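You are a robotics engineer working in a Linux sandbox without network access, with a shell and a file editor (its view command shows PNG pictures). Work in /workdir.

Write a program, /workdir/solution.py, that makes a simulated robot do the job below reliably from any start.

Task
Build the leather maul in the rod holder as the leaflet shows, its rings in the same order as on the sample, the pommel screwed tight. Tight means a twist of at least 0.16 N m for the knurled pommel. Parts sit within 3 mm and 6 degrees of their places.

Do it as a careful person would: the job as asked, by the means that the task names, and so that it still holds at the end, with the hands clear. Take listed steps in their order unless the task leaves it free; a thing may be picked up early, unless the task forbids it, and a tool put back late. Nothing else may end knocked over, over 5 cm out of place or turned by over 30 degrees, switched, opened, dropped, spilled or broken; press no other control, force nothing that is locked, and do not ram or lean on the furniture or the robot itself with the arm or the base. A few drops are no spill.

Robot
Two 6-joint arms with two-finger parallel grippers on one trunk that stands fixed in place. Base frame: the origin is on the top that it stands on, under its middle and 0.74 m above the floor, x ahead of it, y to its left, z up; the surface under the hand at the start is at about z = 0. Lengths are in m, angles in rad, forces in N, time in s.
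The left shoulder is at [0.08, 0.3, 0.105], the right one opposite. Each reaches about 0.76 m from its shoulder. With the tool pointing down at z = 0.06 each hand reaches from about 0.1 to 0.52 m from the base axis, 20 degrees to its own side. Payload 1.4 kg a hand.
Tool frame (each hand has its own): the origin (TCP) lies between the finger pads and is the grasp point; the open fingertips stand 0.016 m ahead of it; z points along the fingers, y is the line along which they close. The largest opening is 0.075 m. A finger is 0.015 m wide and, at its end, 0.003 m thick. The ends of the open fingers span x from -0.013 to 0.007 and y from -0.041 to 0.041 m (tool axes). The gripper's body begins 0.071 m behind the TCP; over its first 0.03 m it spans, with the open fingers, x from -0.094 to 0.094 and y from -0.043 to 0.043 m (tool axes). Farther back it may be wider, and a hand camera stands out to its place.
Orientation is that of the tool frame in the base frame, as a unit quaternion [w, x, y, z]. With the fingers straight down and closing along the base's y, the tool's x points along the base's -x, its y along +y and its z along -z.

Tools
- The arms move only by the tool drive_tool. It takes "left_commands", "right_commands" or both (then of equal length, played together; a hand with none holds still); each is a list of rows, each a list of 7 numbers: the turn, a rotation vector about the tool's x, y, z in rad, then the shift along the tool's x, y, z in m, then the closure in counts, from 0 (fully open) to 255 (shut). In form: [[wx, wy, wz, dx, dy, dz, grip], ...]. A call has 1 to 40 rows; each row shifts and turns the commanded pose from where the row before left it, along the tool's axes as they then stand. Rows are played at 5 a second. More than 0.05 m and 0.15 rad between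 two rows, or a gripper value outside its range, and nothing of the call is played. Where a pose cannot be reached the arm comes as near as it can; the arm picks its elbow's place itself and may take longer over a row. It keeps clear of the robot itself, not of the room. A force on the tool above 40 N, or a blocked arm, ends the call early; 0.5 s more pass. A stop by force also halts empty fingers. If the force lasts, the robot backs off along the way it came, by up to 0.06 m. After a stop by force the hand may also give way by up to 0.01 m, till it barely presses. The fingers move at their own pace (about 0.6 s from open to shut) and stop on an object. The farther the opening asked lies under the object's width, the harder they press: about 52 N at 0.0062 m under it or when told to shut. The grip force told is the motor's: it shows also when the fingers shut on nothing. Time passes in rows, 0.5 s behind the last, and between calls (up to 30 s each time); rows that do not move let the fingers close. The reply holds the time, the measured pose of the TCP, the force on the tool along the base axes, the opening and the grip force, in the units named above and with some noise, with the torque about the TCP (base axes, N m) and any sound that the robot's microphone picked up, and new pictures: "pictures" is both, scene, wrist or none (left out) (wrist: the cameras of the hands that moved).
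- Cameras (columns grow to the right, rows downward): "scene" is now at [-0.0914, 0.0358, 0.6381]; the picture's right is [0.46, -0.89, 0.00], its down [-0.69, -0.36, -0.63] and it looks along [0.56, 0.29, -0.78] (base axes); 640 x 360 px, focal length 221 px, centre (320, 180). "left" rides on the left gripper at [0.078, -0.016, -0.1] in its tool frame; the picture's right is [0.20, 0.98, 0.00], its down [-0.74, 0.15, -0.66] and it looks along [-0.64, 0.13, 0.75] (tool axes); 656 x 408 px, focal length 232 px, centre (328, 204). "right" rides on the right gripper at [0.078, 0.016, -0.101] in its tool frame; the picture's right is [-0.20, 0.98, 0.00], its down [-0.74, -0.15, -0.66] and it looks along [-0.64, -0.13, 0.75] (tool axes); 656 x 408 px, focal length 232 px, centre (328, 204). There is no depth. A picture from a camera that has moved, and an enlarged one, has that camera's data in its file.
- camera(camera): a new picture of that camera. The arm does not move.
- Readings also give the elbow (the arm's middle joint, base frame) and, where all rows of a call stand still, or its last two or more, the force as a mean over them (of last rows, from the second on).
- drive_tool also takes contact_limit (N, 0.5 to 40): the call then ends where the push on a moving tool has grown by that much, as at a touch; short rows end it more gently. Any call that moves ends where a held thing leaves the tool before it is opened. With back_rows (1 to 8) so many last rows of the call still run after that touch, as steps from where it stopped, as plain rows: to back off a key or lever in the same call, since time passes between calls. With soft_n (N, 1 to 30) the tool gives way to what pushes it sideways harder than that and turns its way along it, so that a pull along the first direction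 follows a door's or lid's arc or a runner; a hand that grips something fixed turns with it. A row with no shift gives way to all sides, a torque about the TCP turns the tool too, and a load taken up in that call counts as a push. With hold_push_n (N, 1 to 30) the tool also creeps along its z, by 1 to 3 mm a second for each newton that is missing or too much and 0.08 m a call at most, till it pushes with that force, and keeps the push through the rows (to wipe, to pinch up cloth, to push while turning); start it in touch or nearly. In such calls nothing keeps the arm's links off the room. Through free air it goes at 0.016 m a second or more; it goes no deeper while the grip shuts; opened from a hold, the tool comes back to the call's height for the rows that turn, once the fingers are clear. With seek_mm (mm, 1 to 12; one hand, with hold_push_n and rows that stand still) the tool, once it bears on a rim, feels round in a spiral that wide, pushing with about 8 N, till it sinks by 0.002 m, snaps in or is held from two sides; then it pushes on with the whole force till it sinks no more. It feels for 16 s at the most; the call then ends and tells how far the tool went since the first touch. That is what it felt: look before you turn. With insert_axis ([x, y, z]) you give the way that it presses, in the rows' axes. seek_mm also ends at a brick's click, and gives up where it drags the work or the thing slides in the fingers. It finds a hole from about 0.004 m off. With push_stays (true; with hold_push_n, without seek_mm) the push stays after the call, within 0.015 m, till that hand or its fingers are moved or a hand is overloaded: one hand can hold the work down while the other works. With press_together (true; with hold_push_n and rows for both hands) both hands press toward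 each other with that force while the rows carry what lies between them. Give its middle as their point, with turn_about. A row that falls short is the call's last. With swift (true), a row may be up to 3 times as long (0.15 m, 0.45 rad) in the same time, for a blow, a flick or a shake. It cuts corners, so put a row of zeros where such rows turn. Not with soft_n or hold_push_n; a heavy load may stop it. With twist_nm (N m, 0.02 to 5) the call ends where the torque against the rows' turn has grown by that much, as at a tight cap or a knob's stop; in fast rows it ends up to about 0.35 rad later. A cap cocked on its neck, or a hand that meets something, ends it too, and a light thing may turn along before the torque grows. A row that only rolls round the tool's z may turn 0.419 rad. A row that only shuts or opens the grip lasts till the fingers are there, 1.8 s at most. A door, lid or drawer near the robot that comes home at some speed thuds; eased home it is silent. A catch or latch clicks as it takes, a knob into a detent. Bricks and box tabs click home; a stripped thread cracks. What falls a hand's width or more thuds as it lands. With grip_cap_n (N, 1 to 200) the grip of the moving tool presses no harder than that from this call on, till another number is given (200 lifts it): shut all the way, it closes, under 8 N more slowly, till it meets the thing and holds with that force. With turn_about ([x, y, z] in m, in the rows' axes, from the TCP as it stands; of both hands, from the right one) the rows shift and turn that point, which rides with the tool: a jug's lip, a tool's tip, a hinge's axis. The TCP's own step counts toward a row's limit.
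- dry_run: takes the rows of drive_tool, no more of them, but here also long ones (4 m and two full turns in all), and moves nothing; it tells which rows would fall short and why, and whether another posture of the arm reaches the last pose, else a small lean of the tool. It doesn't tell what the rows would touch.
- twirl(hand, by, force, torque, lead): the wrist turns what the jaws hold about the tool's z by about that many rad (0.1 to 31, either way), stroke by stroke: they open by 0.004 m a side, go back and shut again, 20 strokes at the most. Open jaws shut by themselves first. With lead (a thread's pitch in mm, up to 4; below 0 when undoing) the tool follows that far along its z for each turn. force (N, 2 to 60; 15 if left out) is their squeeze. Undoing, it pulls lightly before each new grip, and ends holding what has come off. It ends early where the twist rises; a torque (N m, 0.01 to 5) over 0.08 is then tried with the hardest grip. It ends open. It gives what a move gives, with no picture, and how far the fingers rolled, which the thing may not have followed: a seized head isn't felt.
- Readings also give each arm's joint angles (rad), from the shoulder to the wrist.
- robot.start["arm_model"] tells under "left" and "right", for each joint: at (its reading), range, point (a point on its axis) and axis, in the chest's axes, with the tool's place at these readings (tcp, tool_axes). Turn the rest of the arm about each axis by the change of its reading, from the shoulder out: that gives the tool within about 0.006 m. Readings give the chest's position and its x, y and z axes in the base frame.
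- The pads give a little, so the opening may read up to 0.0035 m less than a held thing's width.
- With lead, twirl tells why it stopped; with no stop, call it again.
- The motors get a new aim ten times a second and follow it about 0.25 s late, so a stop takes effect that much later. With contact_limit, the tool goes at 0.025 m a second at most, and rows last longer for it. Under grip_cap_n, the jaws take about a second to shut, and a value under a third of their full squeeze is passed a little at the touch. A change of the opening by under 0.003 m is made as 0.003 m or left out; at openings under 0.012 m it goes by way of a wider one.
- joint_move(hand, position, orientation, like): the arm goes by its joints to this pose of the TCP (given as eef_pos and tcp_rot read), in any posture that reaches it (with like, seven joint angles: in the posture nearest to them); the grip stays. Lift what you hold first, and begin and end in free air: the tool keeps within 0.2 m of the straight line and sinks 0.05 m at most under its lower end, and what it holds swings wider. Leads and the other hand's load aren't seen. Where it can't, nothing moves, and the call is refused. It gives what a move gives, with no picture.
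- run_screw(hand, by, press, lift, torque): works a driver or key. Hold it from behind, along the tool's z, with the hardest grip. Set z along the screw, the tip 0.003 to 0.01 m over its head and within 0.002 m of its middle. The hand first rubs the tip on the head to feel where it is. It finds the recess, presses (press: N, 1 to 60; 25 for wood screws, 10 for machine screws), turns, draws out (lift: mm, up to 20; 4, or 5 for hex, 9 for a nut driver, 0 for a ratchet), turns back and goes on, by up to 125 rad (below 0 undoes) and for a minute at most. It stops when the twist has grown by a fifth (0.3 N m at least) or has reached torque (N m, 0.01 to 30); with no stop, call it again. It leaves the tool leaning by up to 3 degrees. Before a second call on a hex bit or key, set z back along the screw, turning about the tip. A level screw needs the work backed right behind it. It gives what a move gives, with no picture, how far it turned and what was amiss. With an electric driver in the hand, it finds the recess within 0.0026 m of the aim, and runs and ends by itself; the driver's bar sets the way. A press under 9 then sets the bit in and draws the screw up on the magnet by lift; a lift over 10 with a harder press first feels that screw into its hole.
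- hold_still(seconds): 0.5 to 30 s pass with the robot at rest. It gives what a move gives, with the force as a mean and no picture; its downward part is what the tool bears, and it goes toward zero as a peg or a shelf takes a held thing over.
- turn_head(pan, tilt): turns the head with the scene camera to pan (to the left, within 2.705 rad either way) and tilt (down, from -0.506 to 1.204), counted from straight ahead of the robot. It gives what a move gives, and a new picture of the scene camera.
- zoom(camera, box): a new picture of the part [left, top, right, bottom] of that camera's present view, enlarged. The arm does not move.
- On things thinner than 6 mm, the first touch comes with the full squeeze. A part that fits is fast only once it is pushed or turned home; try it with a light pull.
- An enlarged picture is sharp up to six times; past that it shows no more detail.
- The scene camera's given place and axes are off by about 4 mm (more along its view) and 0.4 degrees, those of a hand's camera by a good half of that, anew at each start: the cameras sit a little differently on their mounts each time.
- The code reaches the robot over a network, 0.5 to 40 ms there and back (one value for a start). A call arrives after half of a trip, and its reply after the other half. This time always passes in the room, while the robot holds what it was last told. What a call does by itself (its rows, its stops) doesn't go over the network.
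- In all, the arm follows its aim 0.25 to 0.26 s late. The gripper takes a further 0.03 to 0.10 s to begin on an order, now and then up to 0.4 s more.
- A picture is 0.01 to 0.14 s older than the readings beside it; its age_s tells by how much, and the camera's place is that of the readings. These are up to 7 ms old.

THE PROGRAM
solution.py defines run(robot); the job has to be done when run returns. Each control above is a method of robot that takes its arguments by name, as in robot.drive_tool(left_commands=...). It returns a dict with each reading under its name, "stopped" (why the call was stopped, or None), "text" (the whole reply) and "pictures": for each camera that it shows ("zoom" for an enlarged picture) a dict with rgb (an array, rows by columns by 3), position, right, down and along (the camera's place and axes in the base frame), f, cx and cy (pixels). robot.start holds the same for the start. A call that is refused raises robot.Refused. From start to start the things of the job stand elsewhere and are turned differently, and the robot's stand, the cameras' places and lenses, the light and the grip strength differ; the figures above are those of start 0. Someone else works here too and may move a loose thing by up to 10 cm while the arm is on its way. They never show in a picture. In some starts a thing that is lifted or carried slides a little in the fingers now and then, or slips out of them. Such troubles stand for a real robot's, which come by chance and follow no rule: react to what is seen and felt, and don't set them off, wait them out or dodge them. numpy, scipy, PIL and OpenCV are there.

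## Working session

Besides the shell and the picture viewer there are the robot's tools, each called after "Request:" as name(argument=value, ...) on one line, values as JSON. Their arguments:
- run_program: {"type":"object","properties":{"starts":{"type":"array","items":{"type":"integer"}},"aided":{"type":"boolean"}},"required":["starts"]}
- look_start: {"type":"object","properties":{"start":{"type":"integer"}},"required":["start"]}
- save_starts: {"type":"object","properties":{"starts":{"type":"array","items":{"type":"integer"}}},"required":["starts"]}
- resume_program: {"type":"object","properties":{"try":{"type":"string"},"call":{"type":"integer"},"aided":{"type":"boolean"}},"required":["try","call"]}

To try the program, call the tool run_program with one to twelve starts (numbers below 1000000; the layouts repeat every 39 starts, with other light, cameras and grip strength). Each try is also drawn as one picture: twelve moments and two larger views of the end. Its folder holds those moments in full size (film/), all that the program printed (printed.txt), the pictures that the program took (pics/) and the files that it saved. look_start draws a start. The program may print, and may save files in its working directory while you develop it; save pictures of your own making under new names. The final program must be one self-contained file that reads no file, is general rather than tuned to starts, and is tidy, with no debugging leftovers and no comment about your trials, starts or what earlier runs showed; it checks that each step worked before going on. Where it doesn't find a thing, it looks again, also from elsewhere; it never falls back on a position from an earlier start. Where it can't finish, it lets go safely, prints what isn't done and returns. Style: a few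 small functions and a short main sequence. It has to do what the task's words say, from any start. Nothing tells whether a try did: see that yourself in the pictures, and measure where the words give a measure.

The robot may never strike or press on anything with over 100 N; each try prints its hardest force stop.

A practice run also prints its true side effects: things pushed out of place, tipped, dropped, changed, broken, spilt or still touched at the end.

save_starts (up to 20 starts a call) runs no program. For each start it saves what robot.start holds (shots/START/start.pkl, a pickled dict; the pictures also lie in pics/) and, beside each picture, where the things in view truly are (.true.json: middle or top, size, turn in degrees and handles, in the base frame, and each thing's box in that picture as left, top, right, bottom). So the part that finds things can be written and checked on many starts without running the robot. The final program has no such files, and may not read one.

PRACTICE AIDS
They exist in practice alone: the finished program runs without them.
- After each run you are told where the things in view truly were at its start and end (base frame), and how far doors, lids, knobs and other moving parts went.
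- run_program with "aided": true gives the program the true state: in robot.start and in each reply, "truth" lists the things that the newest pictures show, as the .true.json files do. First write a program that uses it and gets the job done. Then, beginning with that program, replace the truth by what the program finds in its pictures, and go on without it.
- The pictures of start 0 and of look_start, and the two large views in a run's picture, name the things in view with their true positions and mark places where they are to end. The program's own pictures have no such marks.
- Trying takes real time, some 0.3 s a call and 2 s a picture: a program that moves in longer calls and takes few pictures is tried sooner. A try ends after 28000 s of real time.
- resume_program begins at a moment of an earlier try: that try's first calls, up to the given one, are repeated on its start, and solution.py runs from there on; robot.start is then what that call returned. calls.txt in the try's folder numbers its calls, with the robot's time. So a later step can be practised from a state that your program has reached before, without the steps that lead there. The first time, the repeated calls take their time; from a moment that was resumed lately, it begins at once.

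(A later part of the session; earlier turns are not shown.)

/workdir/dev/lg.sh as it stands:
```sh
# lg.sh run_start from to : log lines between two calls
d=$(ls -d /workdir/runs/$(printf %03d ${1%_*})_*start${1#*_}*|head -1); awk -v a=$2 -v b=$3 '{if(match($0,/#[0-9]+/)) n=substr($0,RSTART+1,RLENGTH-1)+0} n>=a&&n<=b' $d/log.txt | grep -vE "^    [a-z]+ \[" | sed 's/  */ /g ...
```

View /workdir/runs/047_start270/film.png

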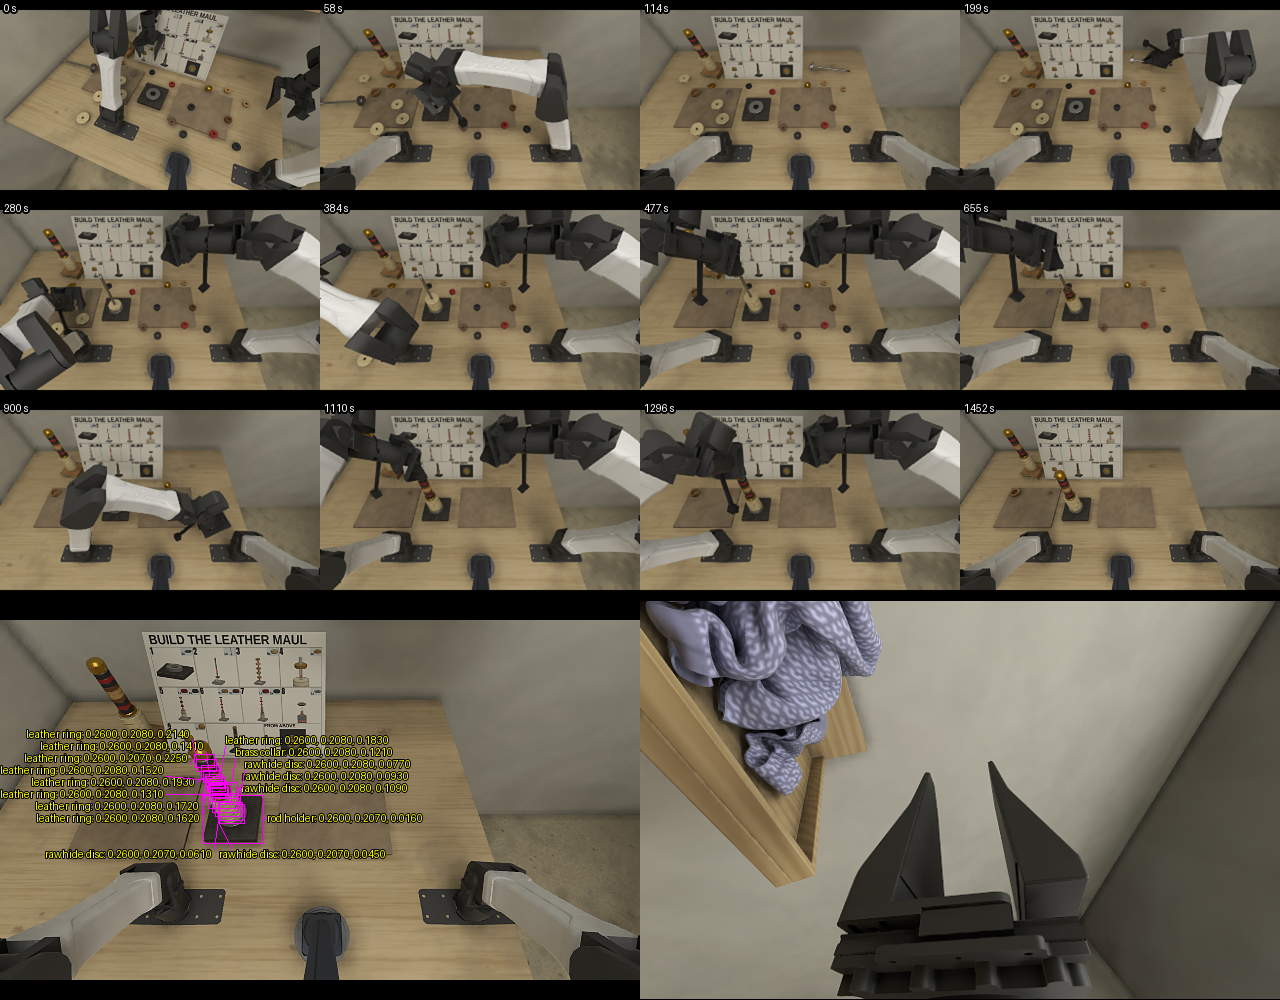

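```bash
cd /workdir; sh dev/lg.sh 47_265 655 670 220
```

```text
 glide #655 [-1.02 0.4 -11.53] [-1.4 0.0 4.4] [0.03 0.12 0.03]
 jaws #656 0.0594
 glide #657 [-0.86 0.46 0.66] [0.6 0.7 -2.3] [0.01 -0.03 0.02]
 fit #658 s landed ring q0.80 d [-0.01 0.01 -0.39] tilt 0.0
 landed #658 True
STEP 16 leather ring black #658 sim 825 real 1083
 PICK left [440.73 166.43 -0.] lean 40 heading 30 [3.47 0. 17.29]
 travel #659 left [430.22 164.36 67.54] [3.2 -2.15 2.91]
 fit #660 l locate ring q0.77 d [-1.13 1.12 -2.97] tilt 0.8
 learn #660 left miss [1.13 -1.12 2.97] 0.8 -> [0.9 -1. 2.61] [-0.1 0.5 0.7 2.1 -0. 3.6] [15. 4.]
 glide #661 [2.05 -1.35 -0.35] [-2.4 2.6 0.4] [-0.01 0.02 0.0]
 fit #662 l locate ring q0.74 d [0.08 0.02 -0.4] tilt 0.1
 glide #663 [0.86 -0.61 -1.65] [-1.2 0.2 0.4] [0.01 0.03 0.01]
 nudge #664 [0.08 1.16 -0.55]
 NOTE #665 drive_tool ['the left forearm leant on something up to 6 N']
 glide #665 [-3.55 1.5 -4.96] [-2.1 1.6 1.0] [-0.05 -0.09 -0.01]
 jaws #666 0.0313
 glide #667 [2.41 -1.01 6.29] [0.2 0.3 -2.4] [0.0 -0.03 0.01]
 travel #668 left [310.38 212.6 307.39] [0.44 -1.72 -3.42]
 fit #669 l see_held ring q0.86 d [-3.06 1.07 -2.53] tilt 1.3
 fit #669 l look tip q0.76 d [3.43 0.22 -2.61] tilt 0.8
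 fit #670 r from_side ring q0.63 d [2.42 7.71 -2.2] tilt 0.6
 fit #670 r from_side ring q0.61 d [1.89 -5.33 0.31] tilt 2.3
 fit #670 r from_side tip q0.70 d [-3.55 0.57 0.85] tilt 0.2
 look #670 miss [-3.88 4.76 42.35] held [7.57 0.27 17.19]
```

```bash
cd /workdir; cat src/10_geometry.py src/25_parts.py src/30_arm.py
```

```text
"""Builds the leather maul: rod, discs, collar, rings in the sample's order, washer, pommel."""
import itertools
from contextlib import suppress
from dataclasses import dataclass, field
from functools import cache, cached_property

import cv2
import numpy as np
from scipy import ndimage
from scipy.linalg import block_diag
from scipy.spatial import distance
from scipy.spatial.transform import Rotation

UP = np.array([0., 0., 1.])
FLAT = np.array([1., 1., 0.])
COMPASS = np.array([[1., 0., 0.], [0., 1., 0.], [-1., 0., 0.], [0., -1., 0.]])
DEG = np.pi / 180
MM = 1e-3


class Trouble(Exception):
    """A step did not work."""


class Misjudged(Trouble):
    """A part turns out to lie otherwise than a pick was planned for."""


class Stopped(Trouble):
    """A move was cut short."""


# ---------------------------------------------------------------- geometry

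def norm(v):
    return np.linalg.norm(v, axis=-1)


def unit(v):
    return v / np.maximum(norm(v), 1e-12)[..., None]


def turn(vector):
    return Rotation.from_rotvec(vector).as_matrix()


def turn_vector(matrix):
    return Rotation.from_matrix(matrix).as_rotvec()


def angle(a, b):
    return np.arctan2(norm(np.cross(a, b)), a @ b)


def align(a, b):
    """The smallest turn that takes direction a to direction b."""
    return turn(unit(np.cross(a, b)) * angle(a, b))


def circle(angles):
    return np.stack([np.cos(angles), np.sin(angles), np.zeros_like(angles)], -1)


def leeway(direction, along, across):
    """Freedom to shift by so much along a direction, and so much across it."""
    return across * np.eye(3) + (along - across) * np.outer(unit(direction), unit(direction))


def pointing(heading, lean):
    """Tool axes with level jaws and the fingers leaning from straight down toward a heading."""
    return turn(UP * heading) @ turn([0, np.pi - lean, 0])


@dataclass
class Pose:
    p: np.ndarray
    R: np.ndarray = field(default_factory=lambda: np.eye(3))

    def __matmul__(self, other):
        if isinstance(other, Pose):
            return Pose(self @ other.p, self.R @ other.R)
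        return self.p + np.asarray(other) @ self.R.T

    def __add__(self, shift):
        return Pose(self.p + shift, self.R)

    @property
    def inverse(self):
        return Pose(-self.p @ self.R, self.R.T)

    @property
    def axis(self):
        return self.R[:, 2]

    def turned(self, R, about):
        return Pose(about + R @ (self.p - about), R @ self.R)


# ---------------------------------------------------------------- the things of the job

def unlike(colours, tint):
    """How far colours lie from a tint, allowing for a white sheen on it."""
    off, sheen = colours - np.float32(tint), np.float32([-.1, -.2, 0]) - np.float32(tint)
    return norm(off - (off @ sheen / (sheen @ sheen)).clip(0, .35)[..., None] * sheen)


@dataclass(eq=False)
class Kind:
    """A kind of thing. Its origin is the middle of its underside."""
    name: str
    shape: list
    tints: list = ()
    weight: float = 0.
    count: int = 1
    squeeze: float = 20.

    def __post_init__(self):
        corners = np.vstack([solid.corners() for solid in self.shape])
        self.radius, self.height = norm(corners * FLAT).max(), corners[:, 2].max()
        self.waist = norm(self.shape[-1].corners() * FLAT).max()

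    def off_colour(self, colours):
        return np.min([unlike(colours, tint) for tint in self.tints], 0)


@dataclass(eq=False)
class Thing:
    kind: Kind
    pose: Pose
    colour: object = None
    quality: float = 1.

    @property
    def middle(self):
        return self.pose @ (UP * self.kind.height / 2)

    @property
    def corners(self):
        return self.pose @ np.vstack([solid.corners() for solid in self.kind.shape])

    def distance(self, points):
        local = self.pose.inverse @ points
        return np.min([solid.distance(local) for solid in self.kind.shape], 0)


STEEL = [(-.1, -.2, -.18)]
BRASS = [(.15, .75, -.17), (.15, .6, -.24), (.08, .5, -.03)]
LEATHERS = {"black": (-.11, -.25, -.34), "red": (.85, -.18, -.36), "brown": (.25, .08, -.26), "tan": (.11, .18, -.04)}
DOME = [(15, 0), (18, 3.2), (18, 17.5), (14.6, 23.5), (13.5, 24.5), (7, 27), (.5, 28.3)]
ROD = Kind("rod", [Solid([(13.8, 0), (13.8, 10)], sides=6), Solid([(26, 10), (26, 15)]),
                   Solid([(5, 15), (5, 226.2), (4, 228)])], STEEL, 2.5, squeeze=200)
DISC = Kind("rawhide disc", annulus(28, 16, 5.5), [(-.03, .01, .02)], .5, 5)
COLLAR = Kind("brass collar", annulus(21, 9, 5.5), BRASS, 1.)
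RING = Kind("leather ring", annulus(16.5, 10.5, 5.5), list(LEATHERS.values()), .1, 10)
WASHER = Kind("steel washer", annulus(15, 3, 5.5), STEEL, .15)
POMMEL = Kind("pommel", [Solid(DOME)], BRASS, 1.5)
PARTS = [ROD, DISC, COLLAR, RING, WASHER, POMMEL]
STAND = Kind("wooden stand", annulus(23, 12, 15), [(.16, .18, -.12)])
HOLDER = Kind("rod holder", [Slab(120, 120, 18), Solid([(34, 18), (34, 32)])])
MAT = Kind("mat", [Slab(220, 260, 9)])
LEAFLET = Kind("leaflet", [Slab(304, 425, 0)])
SAMPLE = Kind("sample", [Solid([(28, 35), (28, 115)]), Solid([(21, 115), (21, 124)]), Solid([(16.5, 124), (16.5, 229)]),
                         Solid([(r, z + 232) for r, z in DOME])])
PEDESTAL = Kind("pedestal", [Slab(100, 100, 30)], [(.22, .2, -.15)])
MOUNTS = [Thing(Kind("post's foot", [Solid([(55, 0), (55, 70)])]), Pose(np.zeros(3))),
          Thing(Kind("camera post", [Solid([(32, 0), (32, 450)])]), Pose(np.zeros(3), turn([0, -.29, 0]))),
          *(Thing(Kind("base plate", [Slab(74, 214, 5)]), Pose(np.array([.06, y, 0]))) for y in (-.3, .3))]
SOCKET = [Solid([(14.3, 31.9), (14.3, 32)], sides=6)]
FINGER = np.array([[7, 5.3, -4], [5, 3.2, 16], [5, 0, 16], [-3.5, 0, 16], [-18.1, 0, 0]]) * MM
TIP = [Solid([(5, -50), (5, -18.4)]), Solid([(4.98, -18.4), (4.98, -1.85), (4, 0)])]


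@dataclass
class Fingers:
    """Both fingers in the tool's frame."""
    width: float
    middle: float = 0.

    def edges(self, eye):
        """The outlines of their ends; from the side, of the nearer one alone."""
        sides = [side for side in (-1, 1) if side * (eye[1] - self.middle) > -self.width / 2]
        corners = np.array([(FINGER + [0, self.width / 2, 0]) * [1, side, 1] + [0, self.middle, 0] for side in sides])
        starts, ends = corners[:, :-1].reshape(-1, 3), corners[:, 1:].reshape(-1, 3)
        return np.linspace(starts, ends, 10)[1:-1].reshape(-1, 3), np.tile(unit(ends - starts), (8, 1))

    def hides(self, points, eye):
        x, y, z = (points + unit(eye - points) * np.arange(0, .05, .002)[:, None, None]).T
        back, out = .0165 - z, abs(y - self.middle) - self.width / 2
        within = (back > 0) & (x < .0055 + .1 * back) & (x > -.004 - back)
        return (within & (out > -.0007) & (out < .004 + .25 * back)).any(1)

# ---------------------------------------------------------------- the arms

JOINTS = [0, 1, 3, 4, 5, 6]
SQUARE = np.array([0, 0, 90, 90, 90, 0]) * DEG
PARKED = np.array([0, -38, 97, 6, 90, 80]) * DEG
TUCKED = np.array([0, -30, 105, 50, 90, 0]) * DEG
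FRICTION = np.array([1.1, 1.2, 1.3, 2., 1.4, 1.3]) * DEG
STIFFNESS = np.array([80., 80., 80., 10., 10., 10.])
WIDEST = 75 * MM
LINK_BALLS = [[(60, 20, 40), (60, 55, 40), (78, 100, 48)],
              [(80, 160, 36), (80, 200, 32), (80, 240, 32), (80, 280, 34), (80, 320, 42), (80, 369, 66)],
              [(100, 415, 60), (150, 429, 46), (195, 429, 34), (235, 429, 32), (275, 429, 34)],
              [(325, 429, 42), (365, 405, 40), (360, 355, 40), (405, 357, 40)],
              [(325, 355, 35)]]


class Arm:
    """One arm: its kinematics, how far its joints and its base stand from their readings, and what it was last told."""

    def __init__(self, robot, hand):
        self.robot, self.hand = robot, hand
        self.offsets, self.shift, self.doubt = np.zeros(6), np.zeros(3), np.diag([2 * DEG] * 6 + [.006, .006, 0]) ** 2
        model, chest = robot.start["arm_model"][hand], robot.start["chest position"]
        self.zero, self.range, self.axes = (np.array(model[key])[JOINTS] for key in ("at", "range", "axis"))
        self.pivots = np.array(model["point"])[JOINTS] + chest
        tool_axes = Rotation.from_matrix(np.transpose(model["tool_axes"])).as_matrix()
        self.tool = Pose(np.add(model["tcp"], chest), tool_axes)
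        self.pivots, self.axes, self.tool, self.zero = *self.joints(SQUARE), self.forward(SQUARE), SQUARE
        self.read(robot.start)
        self.told, self.opening, self.held, self.refuge = self.pose, WIDEST, None, None
        self.view = Picture(robot.start["pictures"][hand])
        self.mount = self.pose.inverse @ self.view.pose
        fingers, quality = fit(self.view, [Fingers(self.width)], self.pose, .003)
        self.mount_error = self.pose.inverse @ fingers.p * (quality > .6)
        self.bear(self.q)

    def links(self, q):
        """Turn and shift of each link from the square posture, for one posture or many."""
        R, t, turns, shifts = np.eye(3), self.shift, [], []
        for pivot, axis, change in zip(self.pivots, unit(self.axes), (q + self.offsets - self.zero).T):
            step = turn(change[..., None] * axis)
            R, t = R @ step, t + (R @ (pivot - step @ pivot)[..., None])[..., 0]
            turns.append(R)
            shifts.append(t)
        return np.array(turns), np.array(shifts)

    def joints(self, q):
        R, t = self.links(q)
        return np.einsum("kij,kj->ki", R, self.pivots) + t, np.einsum("kij,kj->ki", R, self.axes)

    def forward(self, q):
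        R, t = self.links(q)
        return Pose(t[-1], R[-1]) @ self.tool

    def reading(self, q):
        """The tool's pose as the robot reads it in a posture."""
        return self.forward(q - self.offsets) + -self.shift

    def hand_balls(self, opening, held=None):
        """Balls (x, y, z, radius) in the tool's frame round the fingers, the gripper, the camera and what is held."""
        balls = [(x, side * (opening / 2 / MM + r - 1), 16 - back, r) for side in (-1, 1)
                 for back, r in ((3, 3), (12, 4), (26, 7), (45, 11), (65, 14))
                 for x in np.linspace(8 - r, 1.5 * r - 8 - 1.15 * back, 3)]
        balls += [(x, y, -83, 20) for x in (-8, -45, -78) for y in (-25, 25)]
        balls += [(-44, 0, -120, 33), (-44, 0, -160, 33), (40, 0, -122, 15)]
        balls += [(85, -16 * np.sign(self.pivots[0, 1]), -112, 22)]
        balls = np.array(balls) * MM
        balls[:, 3] += .06 * norm(balls[:, :3])
        for solid in held.kind.shape if held else ():
            low, high, r = solid.z[0], solid.z[-1], solid.r.max()
            small = min(r, (high - low) / 2)
            heights = np.linspace(low + small, high - small, 10)[:, None] * UP
            points = circle(np.arange(10) * .63) * (r - small) + heights
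            balls = np.vstack([balls, np.c_[held.pose @ points, np.full(10, small)]])
        return balls

    def body(self, qs, opening, held=None):
        """Middles of balls round the whole arm for some postures, their radii, and the links that they ride on."""
        arm = [(k, x * MM, self.pivots[0, 1], z * MM, (r + 2 * k) * MM)
               for k, link in enumerate(LINK_BALLS) for x, z, r in link]
        hand = self.hand_balls(opening, held)
        balls = np.vstack([arm, np.c_[np.full(len(hand), 5), self.tool @ hand[:, :3], hand[:, 3]]])
        links = balls[:, 0].astype(int)
        R, t = self.links(np.atleast_2d(qs))
        return np.einsum("knij,kj->nki", R[links], balls[:, 1:4]) + t[links].swapaxes(0, 1), balls[:, 4], links

    def jacobian(self, q, point):
        pivots, axes = self.joints(q)
        return np.c_[np.cross(axes, point - pivots), axes].T

    def solve(self, pose, spare=DEG):
        """The posture for a pose of the tool, with so much to spare in the joints and some in its reach, or None."""
        base, shoulder, elbow, bend = self.pivots[:4]
        centre = np.r_[self.pivots[5, :2], self.pivots[4, 2]]
        motion = (pose + -self.shift) @ self.tool.inverse
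        wrist = motion @ centre - base
        heading = np.arctan2(wrist[1], wrist[0])
        pitch, side, roll = Rotation.from_matrix(turn(-UP * heading) @ motion.R).as_euler("YXZ")
        reach = base + wrist @ turn(UP * heading) - turn([0, pitch, 0]) @ (centre - bend) - shoulder
        upper, fore, reach = (v[0] + 1j * v[2] for v in (elbow - shoulder, bend - elbow, reach))
        cosine = (abs(reach) ** 2 - abs(upper) ** 2 - abs(fore) ** 2) / (2 * abs(upper * fore))
        stretched = abs(upper) + abs(fore) - abs(reach) < .002 + .13 * spare
        if stretched or cosine < -.98 or norm(wrist * FLAT) < .05 + .2 * min(spare, 0):
            return None
        fold = np.angle(fore / upper) + np.arccos(min(cosine, .99))
        swing = np.angle((upper + fore * np.exp(-1j * fold)) / reach)
        signs = np.sign(self.axes[range(6), [2, 1, 1, 1, 0, 2]])
        q = SQUARE - self.offsets + signs * [heading, swing, fold, pitch - swing - fold, side, roll]
        return q if (q > self.range[:, 0] + spare).all() and (q < self.range[:, 1] - spare).all() else None

    def bearing(self, point):
        return np.arctan2(*(point - self.pivots[0])[1::-1])

    def read(self, reply):
        w, x, y, z = reply[self.hand + "_tcp_rot"]
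        self.read_pose = Pose(np.array(reply[self.hand + "_eef_pos"]), Rotation.from_quat([x, y, z, w]).as_matrix())
        self.q = np.array(reply[self.hand + "_joint angles"])[JOINTS]
        self.mend = self.forward(self.q) @ self.reading(self.q).inverse
        self.pose, self.width, self.reply = self.mend @ self.read_pose, reply[self.hand + "_gripper_width"], reply

    def learn(self, seen, true):
        """Mends the kinematics by a level thing that is seen off its true place, and gives it as it is then seen."""
        from_tool, miss = self.pose.inverse @ seen, np.r_[true.p - seen.p, np.cross(seen.axis, true.axis)[:2]]
        slopes = np.c_[self.jacobian(self.q, seen.p), np.eye(6, 3)][:5]
        trust = np.linalg.inv(slopes @ self.doubt @ slopes.T + np.diag([.006, .006, .003, DEG, DEG]) ** 2)
        if miss @ trust @ miss < 30 and true.axis[2] > .999:
            gain = self.doubt @ slopes.T @ trust
            self.offsets, self.shift = np.split(np.r_[self.offsets, self.shift] + gain @ miss, [6])
            self.doubt -= gain @ slopes @ self.doubt
            self.read(self.reply)
        return self.pose @ from_tool

    def bear(self, q):
        """Sets how far a command has to lead each joint, either way, before it moves with its load in this posture."""
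        sag = self.jacobian(q, self.forward(q).p)[2] * (self.held.kind.weight if self.held else 0) / STIFFNESS
        self.lead = np.array([sag - FRICTION, sag + FRICTION])

    def allowed(self, pose, way_out):
        """Whether the robot keeps enough room to its own body at a pose, all round it and on the way out."""
        around = [Pose(pose.p + .012 * way, turn(np.cross(UP, way) * 2 * DEG) @ pose.R) for way in COMPASS]
        q = self.solve(pose + way_out)
        as_read = self.reading(q) @ self.forward(q).inverse
        poses = [self.told, *map(self.reading, np.linspace(self.q, q, 9)[1:]), *(as_read @ pose for pose in around)]
        steps = [a.inverse @ b for a, b in zip(poses, poses[1:])]
        rows = [[*turn_vector(step.R).tolist(), *step.p.tolist(), 0] for step in steps]
        return "short" not in self.robot.dry_run(**{self.hand + "_commands": rows})["text"]

    def drive(self, poses, step=.045, **options):
        """Moves straight from pose to pose, as the robot reads them."""
        rows = []
        for pose in poses:
            shift, spin = pose.p - self.told.p, turn_vector(self.told.R.T @ pose.R)
            count = int(max(norm(shift) / step, norm(spin) / min(3.1 * step + .06, .14))) + 1
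            for k in range(count):
                row = np.r_[spin, shift @ self.told.R @ turn(spin * k / count)] / count
                rows.append([*row.tolist(), round(255 * (1 - self.opening / WIDEST))])
            self.told = pose
        for first in range(0, len(rows), 40):
            self.read(self.robot.drive_tool(**{self.hand + "_commands": rows[first:first + 40]}, **options))
            stopped, short = self.reply["stopped"], "out of reach" in self.reply["text"]
            miss = norm(self.told.p - self.read_pose.p) if first + 40 >= len(rows) else np.inf
            if stopped and "blocked" in stopped and miss < .035:
                self.jump(self.told)
            elif stopped or short:
                self.jump(self.read_pose)
                if stopped or miss > .012:
                    raise Stopped(stopped or "a pose is out of reach")

    def sweep(self, start, goal):
        """Postures, a row apart, on the way that is straight in the joints."""
        R, t = (v[-1] for v in self.links(np.linspace(start, goal, 9)))
        reach = norm(np.diff(R @ self.tool.p + t, axis=0)).max() / .04
        spin = norm(turn_vector(R[1:] @ R[:-1].transpose(0, 2, 1))).max() / .13
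        return list(np.linspace(start, goal, int(8 * max(reach, spin)) + 2)[1:])

    def jump(self, pose):
        """A short move after which the commanded pose is known again."""
        q, self.told = np.insert(self.q, 2, 0).tolist(), self.read_pose
        orientation = np.roll(Rotation.from_matrix(pose.R).as_quat(), 1).tolist()
        self.read(self.robot.joint_move(hand=self.hand, position=pose.p.tolist(), orientation=orientation, like=q))
        self.told = pose

    def follow(self, qs, step=.045, **options):
        """Goes through postures closely: each joint's command leads by what its load and its friction take."""
        ways = (np.diff([self.q, *qs], axis=0) / (.1 * step)).clip(-1, 1)
        leads = self.lead.mean(0) + .7 * FRICTION * ways
        commands = np.array([*(qs + leads), qs[-1] + leads[-1], qs[-1] + self.lead.mean(0)])
        self.drive([self.reading(q) for q in commands.clip(*(self.range + [.01, -.01]).T)], **options)

    def glide(self, poses, step=.012, enough=1., **options):
        """Follows straight lines from pose to pose, as far as they are in reach if that share is enough."""
        path = [self.pose]
        for goal in poses:
            start = path[-1]
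            shift, spin = goal.p - start.p, turn_vector(goal.R @ start.R.T)
            shares = np.linspace(0, 1, int(max(norm(shift), .1 * norm(spin)) / step) + 2)[1:]
            path += [Pose(start.p + share * shift, turn(share * spin) @ start.R) for share in shares]
        qs = list(itertools.takewhile(lambda q: q is not None, (self.solve(pose, -5 * DEG) for pose in path)))
        if len(qs) < max(enough * len(path), 2):
            raise Trouble("a pose is out of reach")
        self.follow(np.array(qs[1:]) + self.q - qs[0], step, **options)

    def nudge(self, goal, point, slack, tries=5, step=.008):
        """Brings a point of the tool to its place at the goal, in pulses that break the joints' friction."""
        for _ in range(tries):
            miss = np.r_[goal @ point - self.pose @ point, turn_vector(goal.R @ self.pose.R.T)] / slack
            change = fewest_joints(self.jacobian(self.q, self.pose @ point) / np.c_[slack], miss)
            if abs(miss).max() < 1 or not change.any():
                return
            start, way, middle = self.q, np.sign(change), self.lead.mean(0)
            lead = np.choose(way.astype(int) + 1, [self.lead[0], middle, self.lead[1]])
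            push = change + lead + way * np.minimum(.6 * abs(change), abs(lead - middle) / 2)
            ramp = np.linspace(lead, change + lead, int(norm(goal @ point - self.pose @ point) / step) + 2)[1:-1]
            self.drive([self.reading(start + q) for q in (*ramp, push, change + middle)])
            went = self.q - start
            stuck = way * np.clip(abs(change), .004, .01)
            shortfall = np.clip((change - went) / 2, -.006, .006)
            self.lead += [way < 0, way > 0] * np.where(abs(went) < .0008, stuck, shortfall)

    def press(self, way, force, seconds, **options):
        """Creeps one way until the tool bears with a force."""
        rows = [[0, 0, 0, 0, 0, 0, round(255 * (1 - self.opening / WIDEST))]] * round(5 * seconds)
        options.update({self.hand + "_commands": rows}, hold_push_n=force, insert_axis=(way @ self.pose.R).tolist())
        self.read(self.robot.drive_tool(**options))
        self.jump(self.read_pose)

    def jaws(self, opening, **options):
        self.opening = min(opening, WIDEST)
        self.drive([self.told], **options)

    def fingers(self):
        """The fingers, as a cover."""
        return [Fingers(self.width, (self.held.pose @ (UP * self.held.kind.waist))[1] if self.held else 0)], self.pose

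    def balls(self, q):
        points, radii, _ = self.body(q, self.opening)
        return Balls(points[0][radii > .012], radii[radii > .012])

    def mended(self, picture):
        """A picture from the hand's camera, with that camera in its true place."""
        picture.pose = self.mend @ picture.pose + self.pose.R @ -self.mount_error
        return picture

    def look(self, point, zoom):
        """An enlarged picture of a point."""
        self.view.pose = self.pose @ self.mount
        return self.mended(enlarge(self.robot, self.hand, self.view, self.view.project(point), zoom))


@dataclass(eq=False)
class Balls:
    """An arm's bulk."""
    middles: np.ndarray
    radii: np.ndarray

    def distance(self, points):
        return (distance.cdist(points.reshape(-1, 3), self.middles) - self.radii).min(1).reshape(points.shape[:-1])

    def hides(self, points, eye):
        return self.distance(np.linspace(points, eye + .06 * unit(points - eye), 40)).min(0) < -.005


def fewest_joints(jacobian, miss):
    """A change of few joints that mends most of the miss."""
    damping = (.03 if abs(miss[3:]).max() < 1 else .0005) * (jacobian ** 2).sum(0)
    used = np.array(list(itertools.product((0, 1), repeat=6)))
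    parts = jacobian * used[:, None]
    changes = np.linalg.solve(parts.transpose(0, 2, 1) @ parts + np.diag(damping), (miss @ parts)[..., None])[..., 0]
    costs = norm(miss - changes @ jacobian.T) ** 2 + (used * 1e-4 + changes ** 2) @ damping
    return changes[1:][costs[1:].argmin()]


def enlarge(robot, camera, view, pixel, zoom):
    half = view.size / zoom / 2
    middle = np.clip(pixel, half, view.size - half)
    return Picture(robot.zoom(camera=camera, box=np.r_[middle - half, middle + half].tolist())["pictures"]["zoom"])
```

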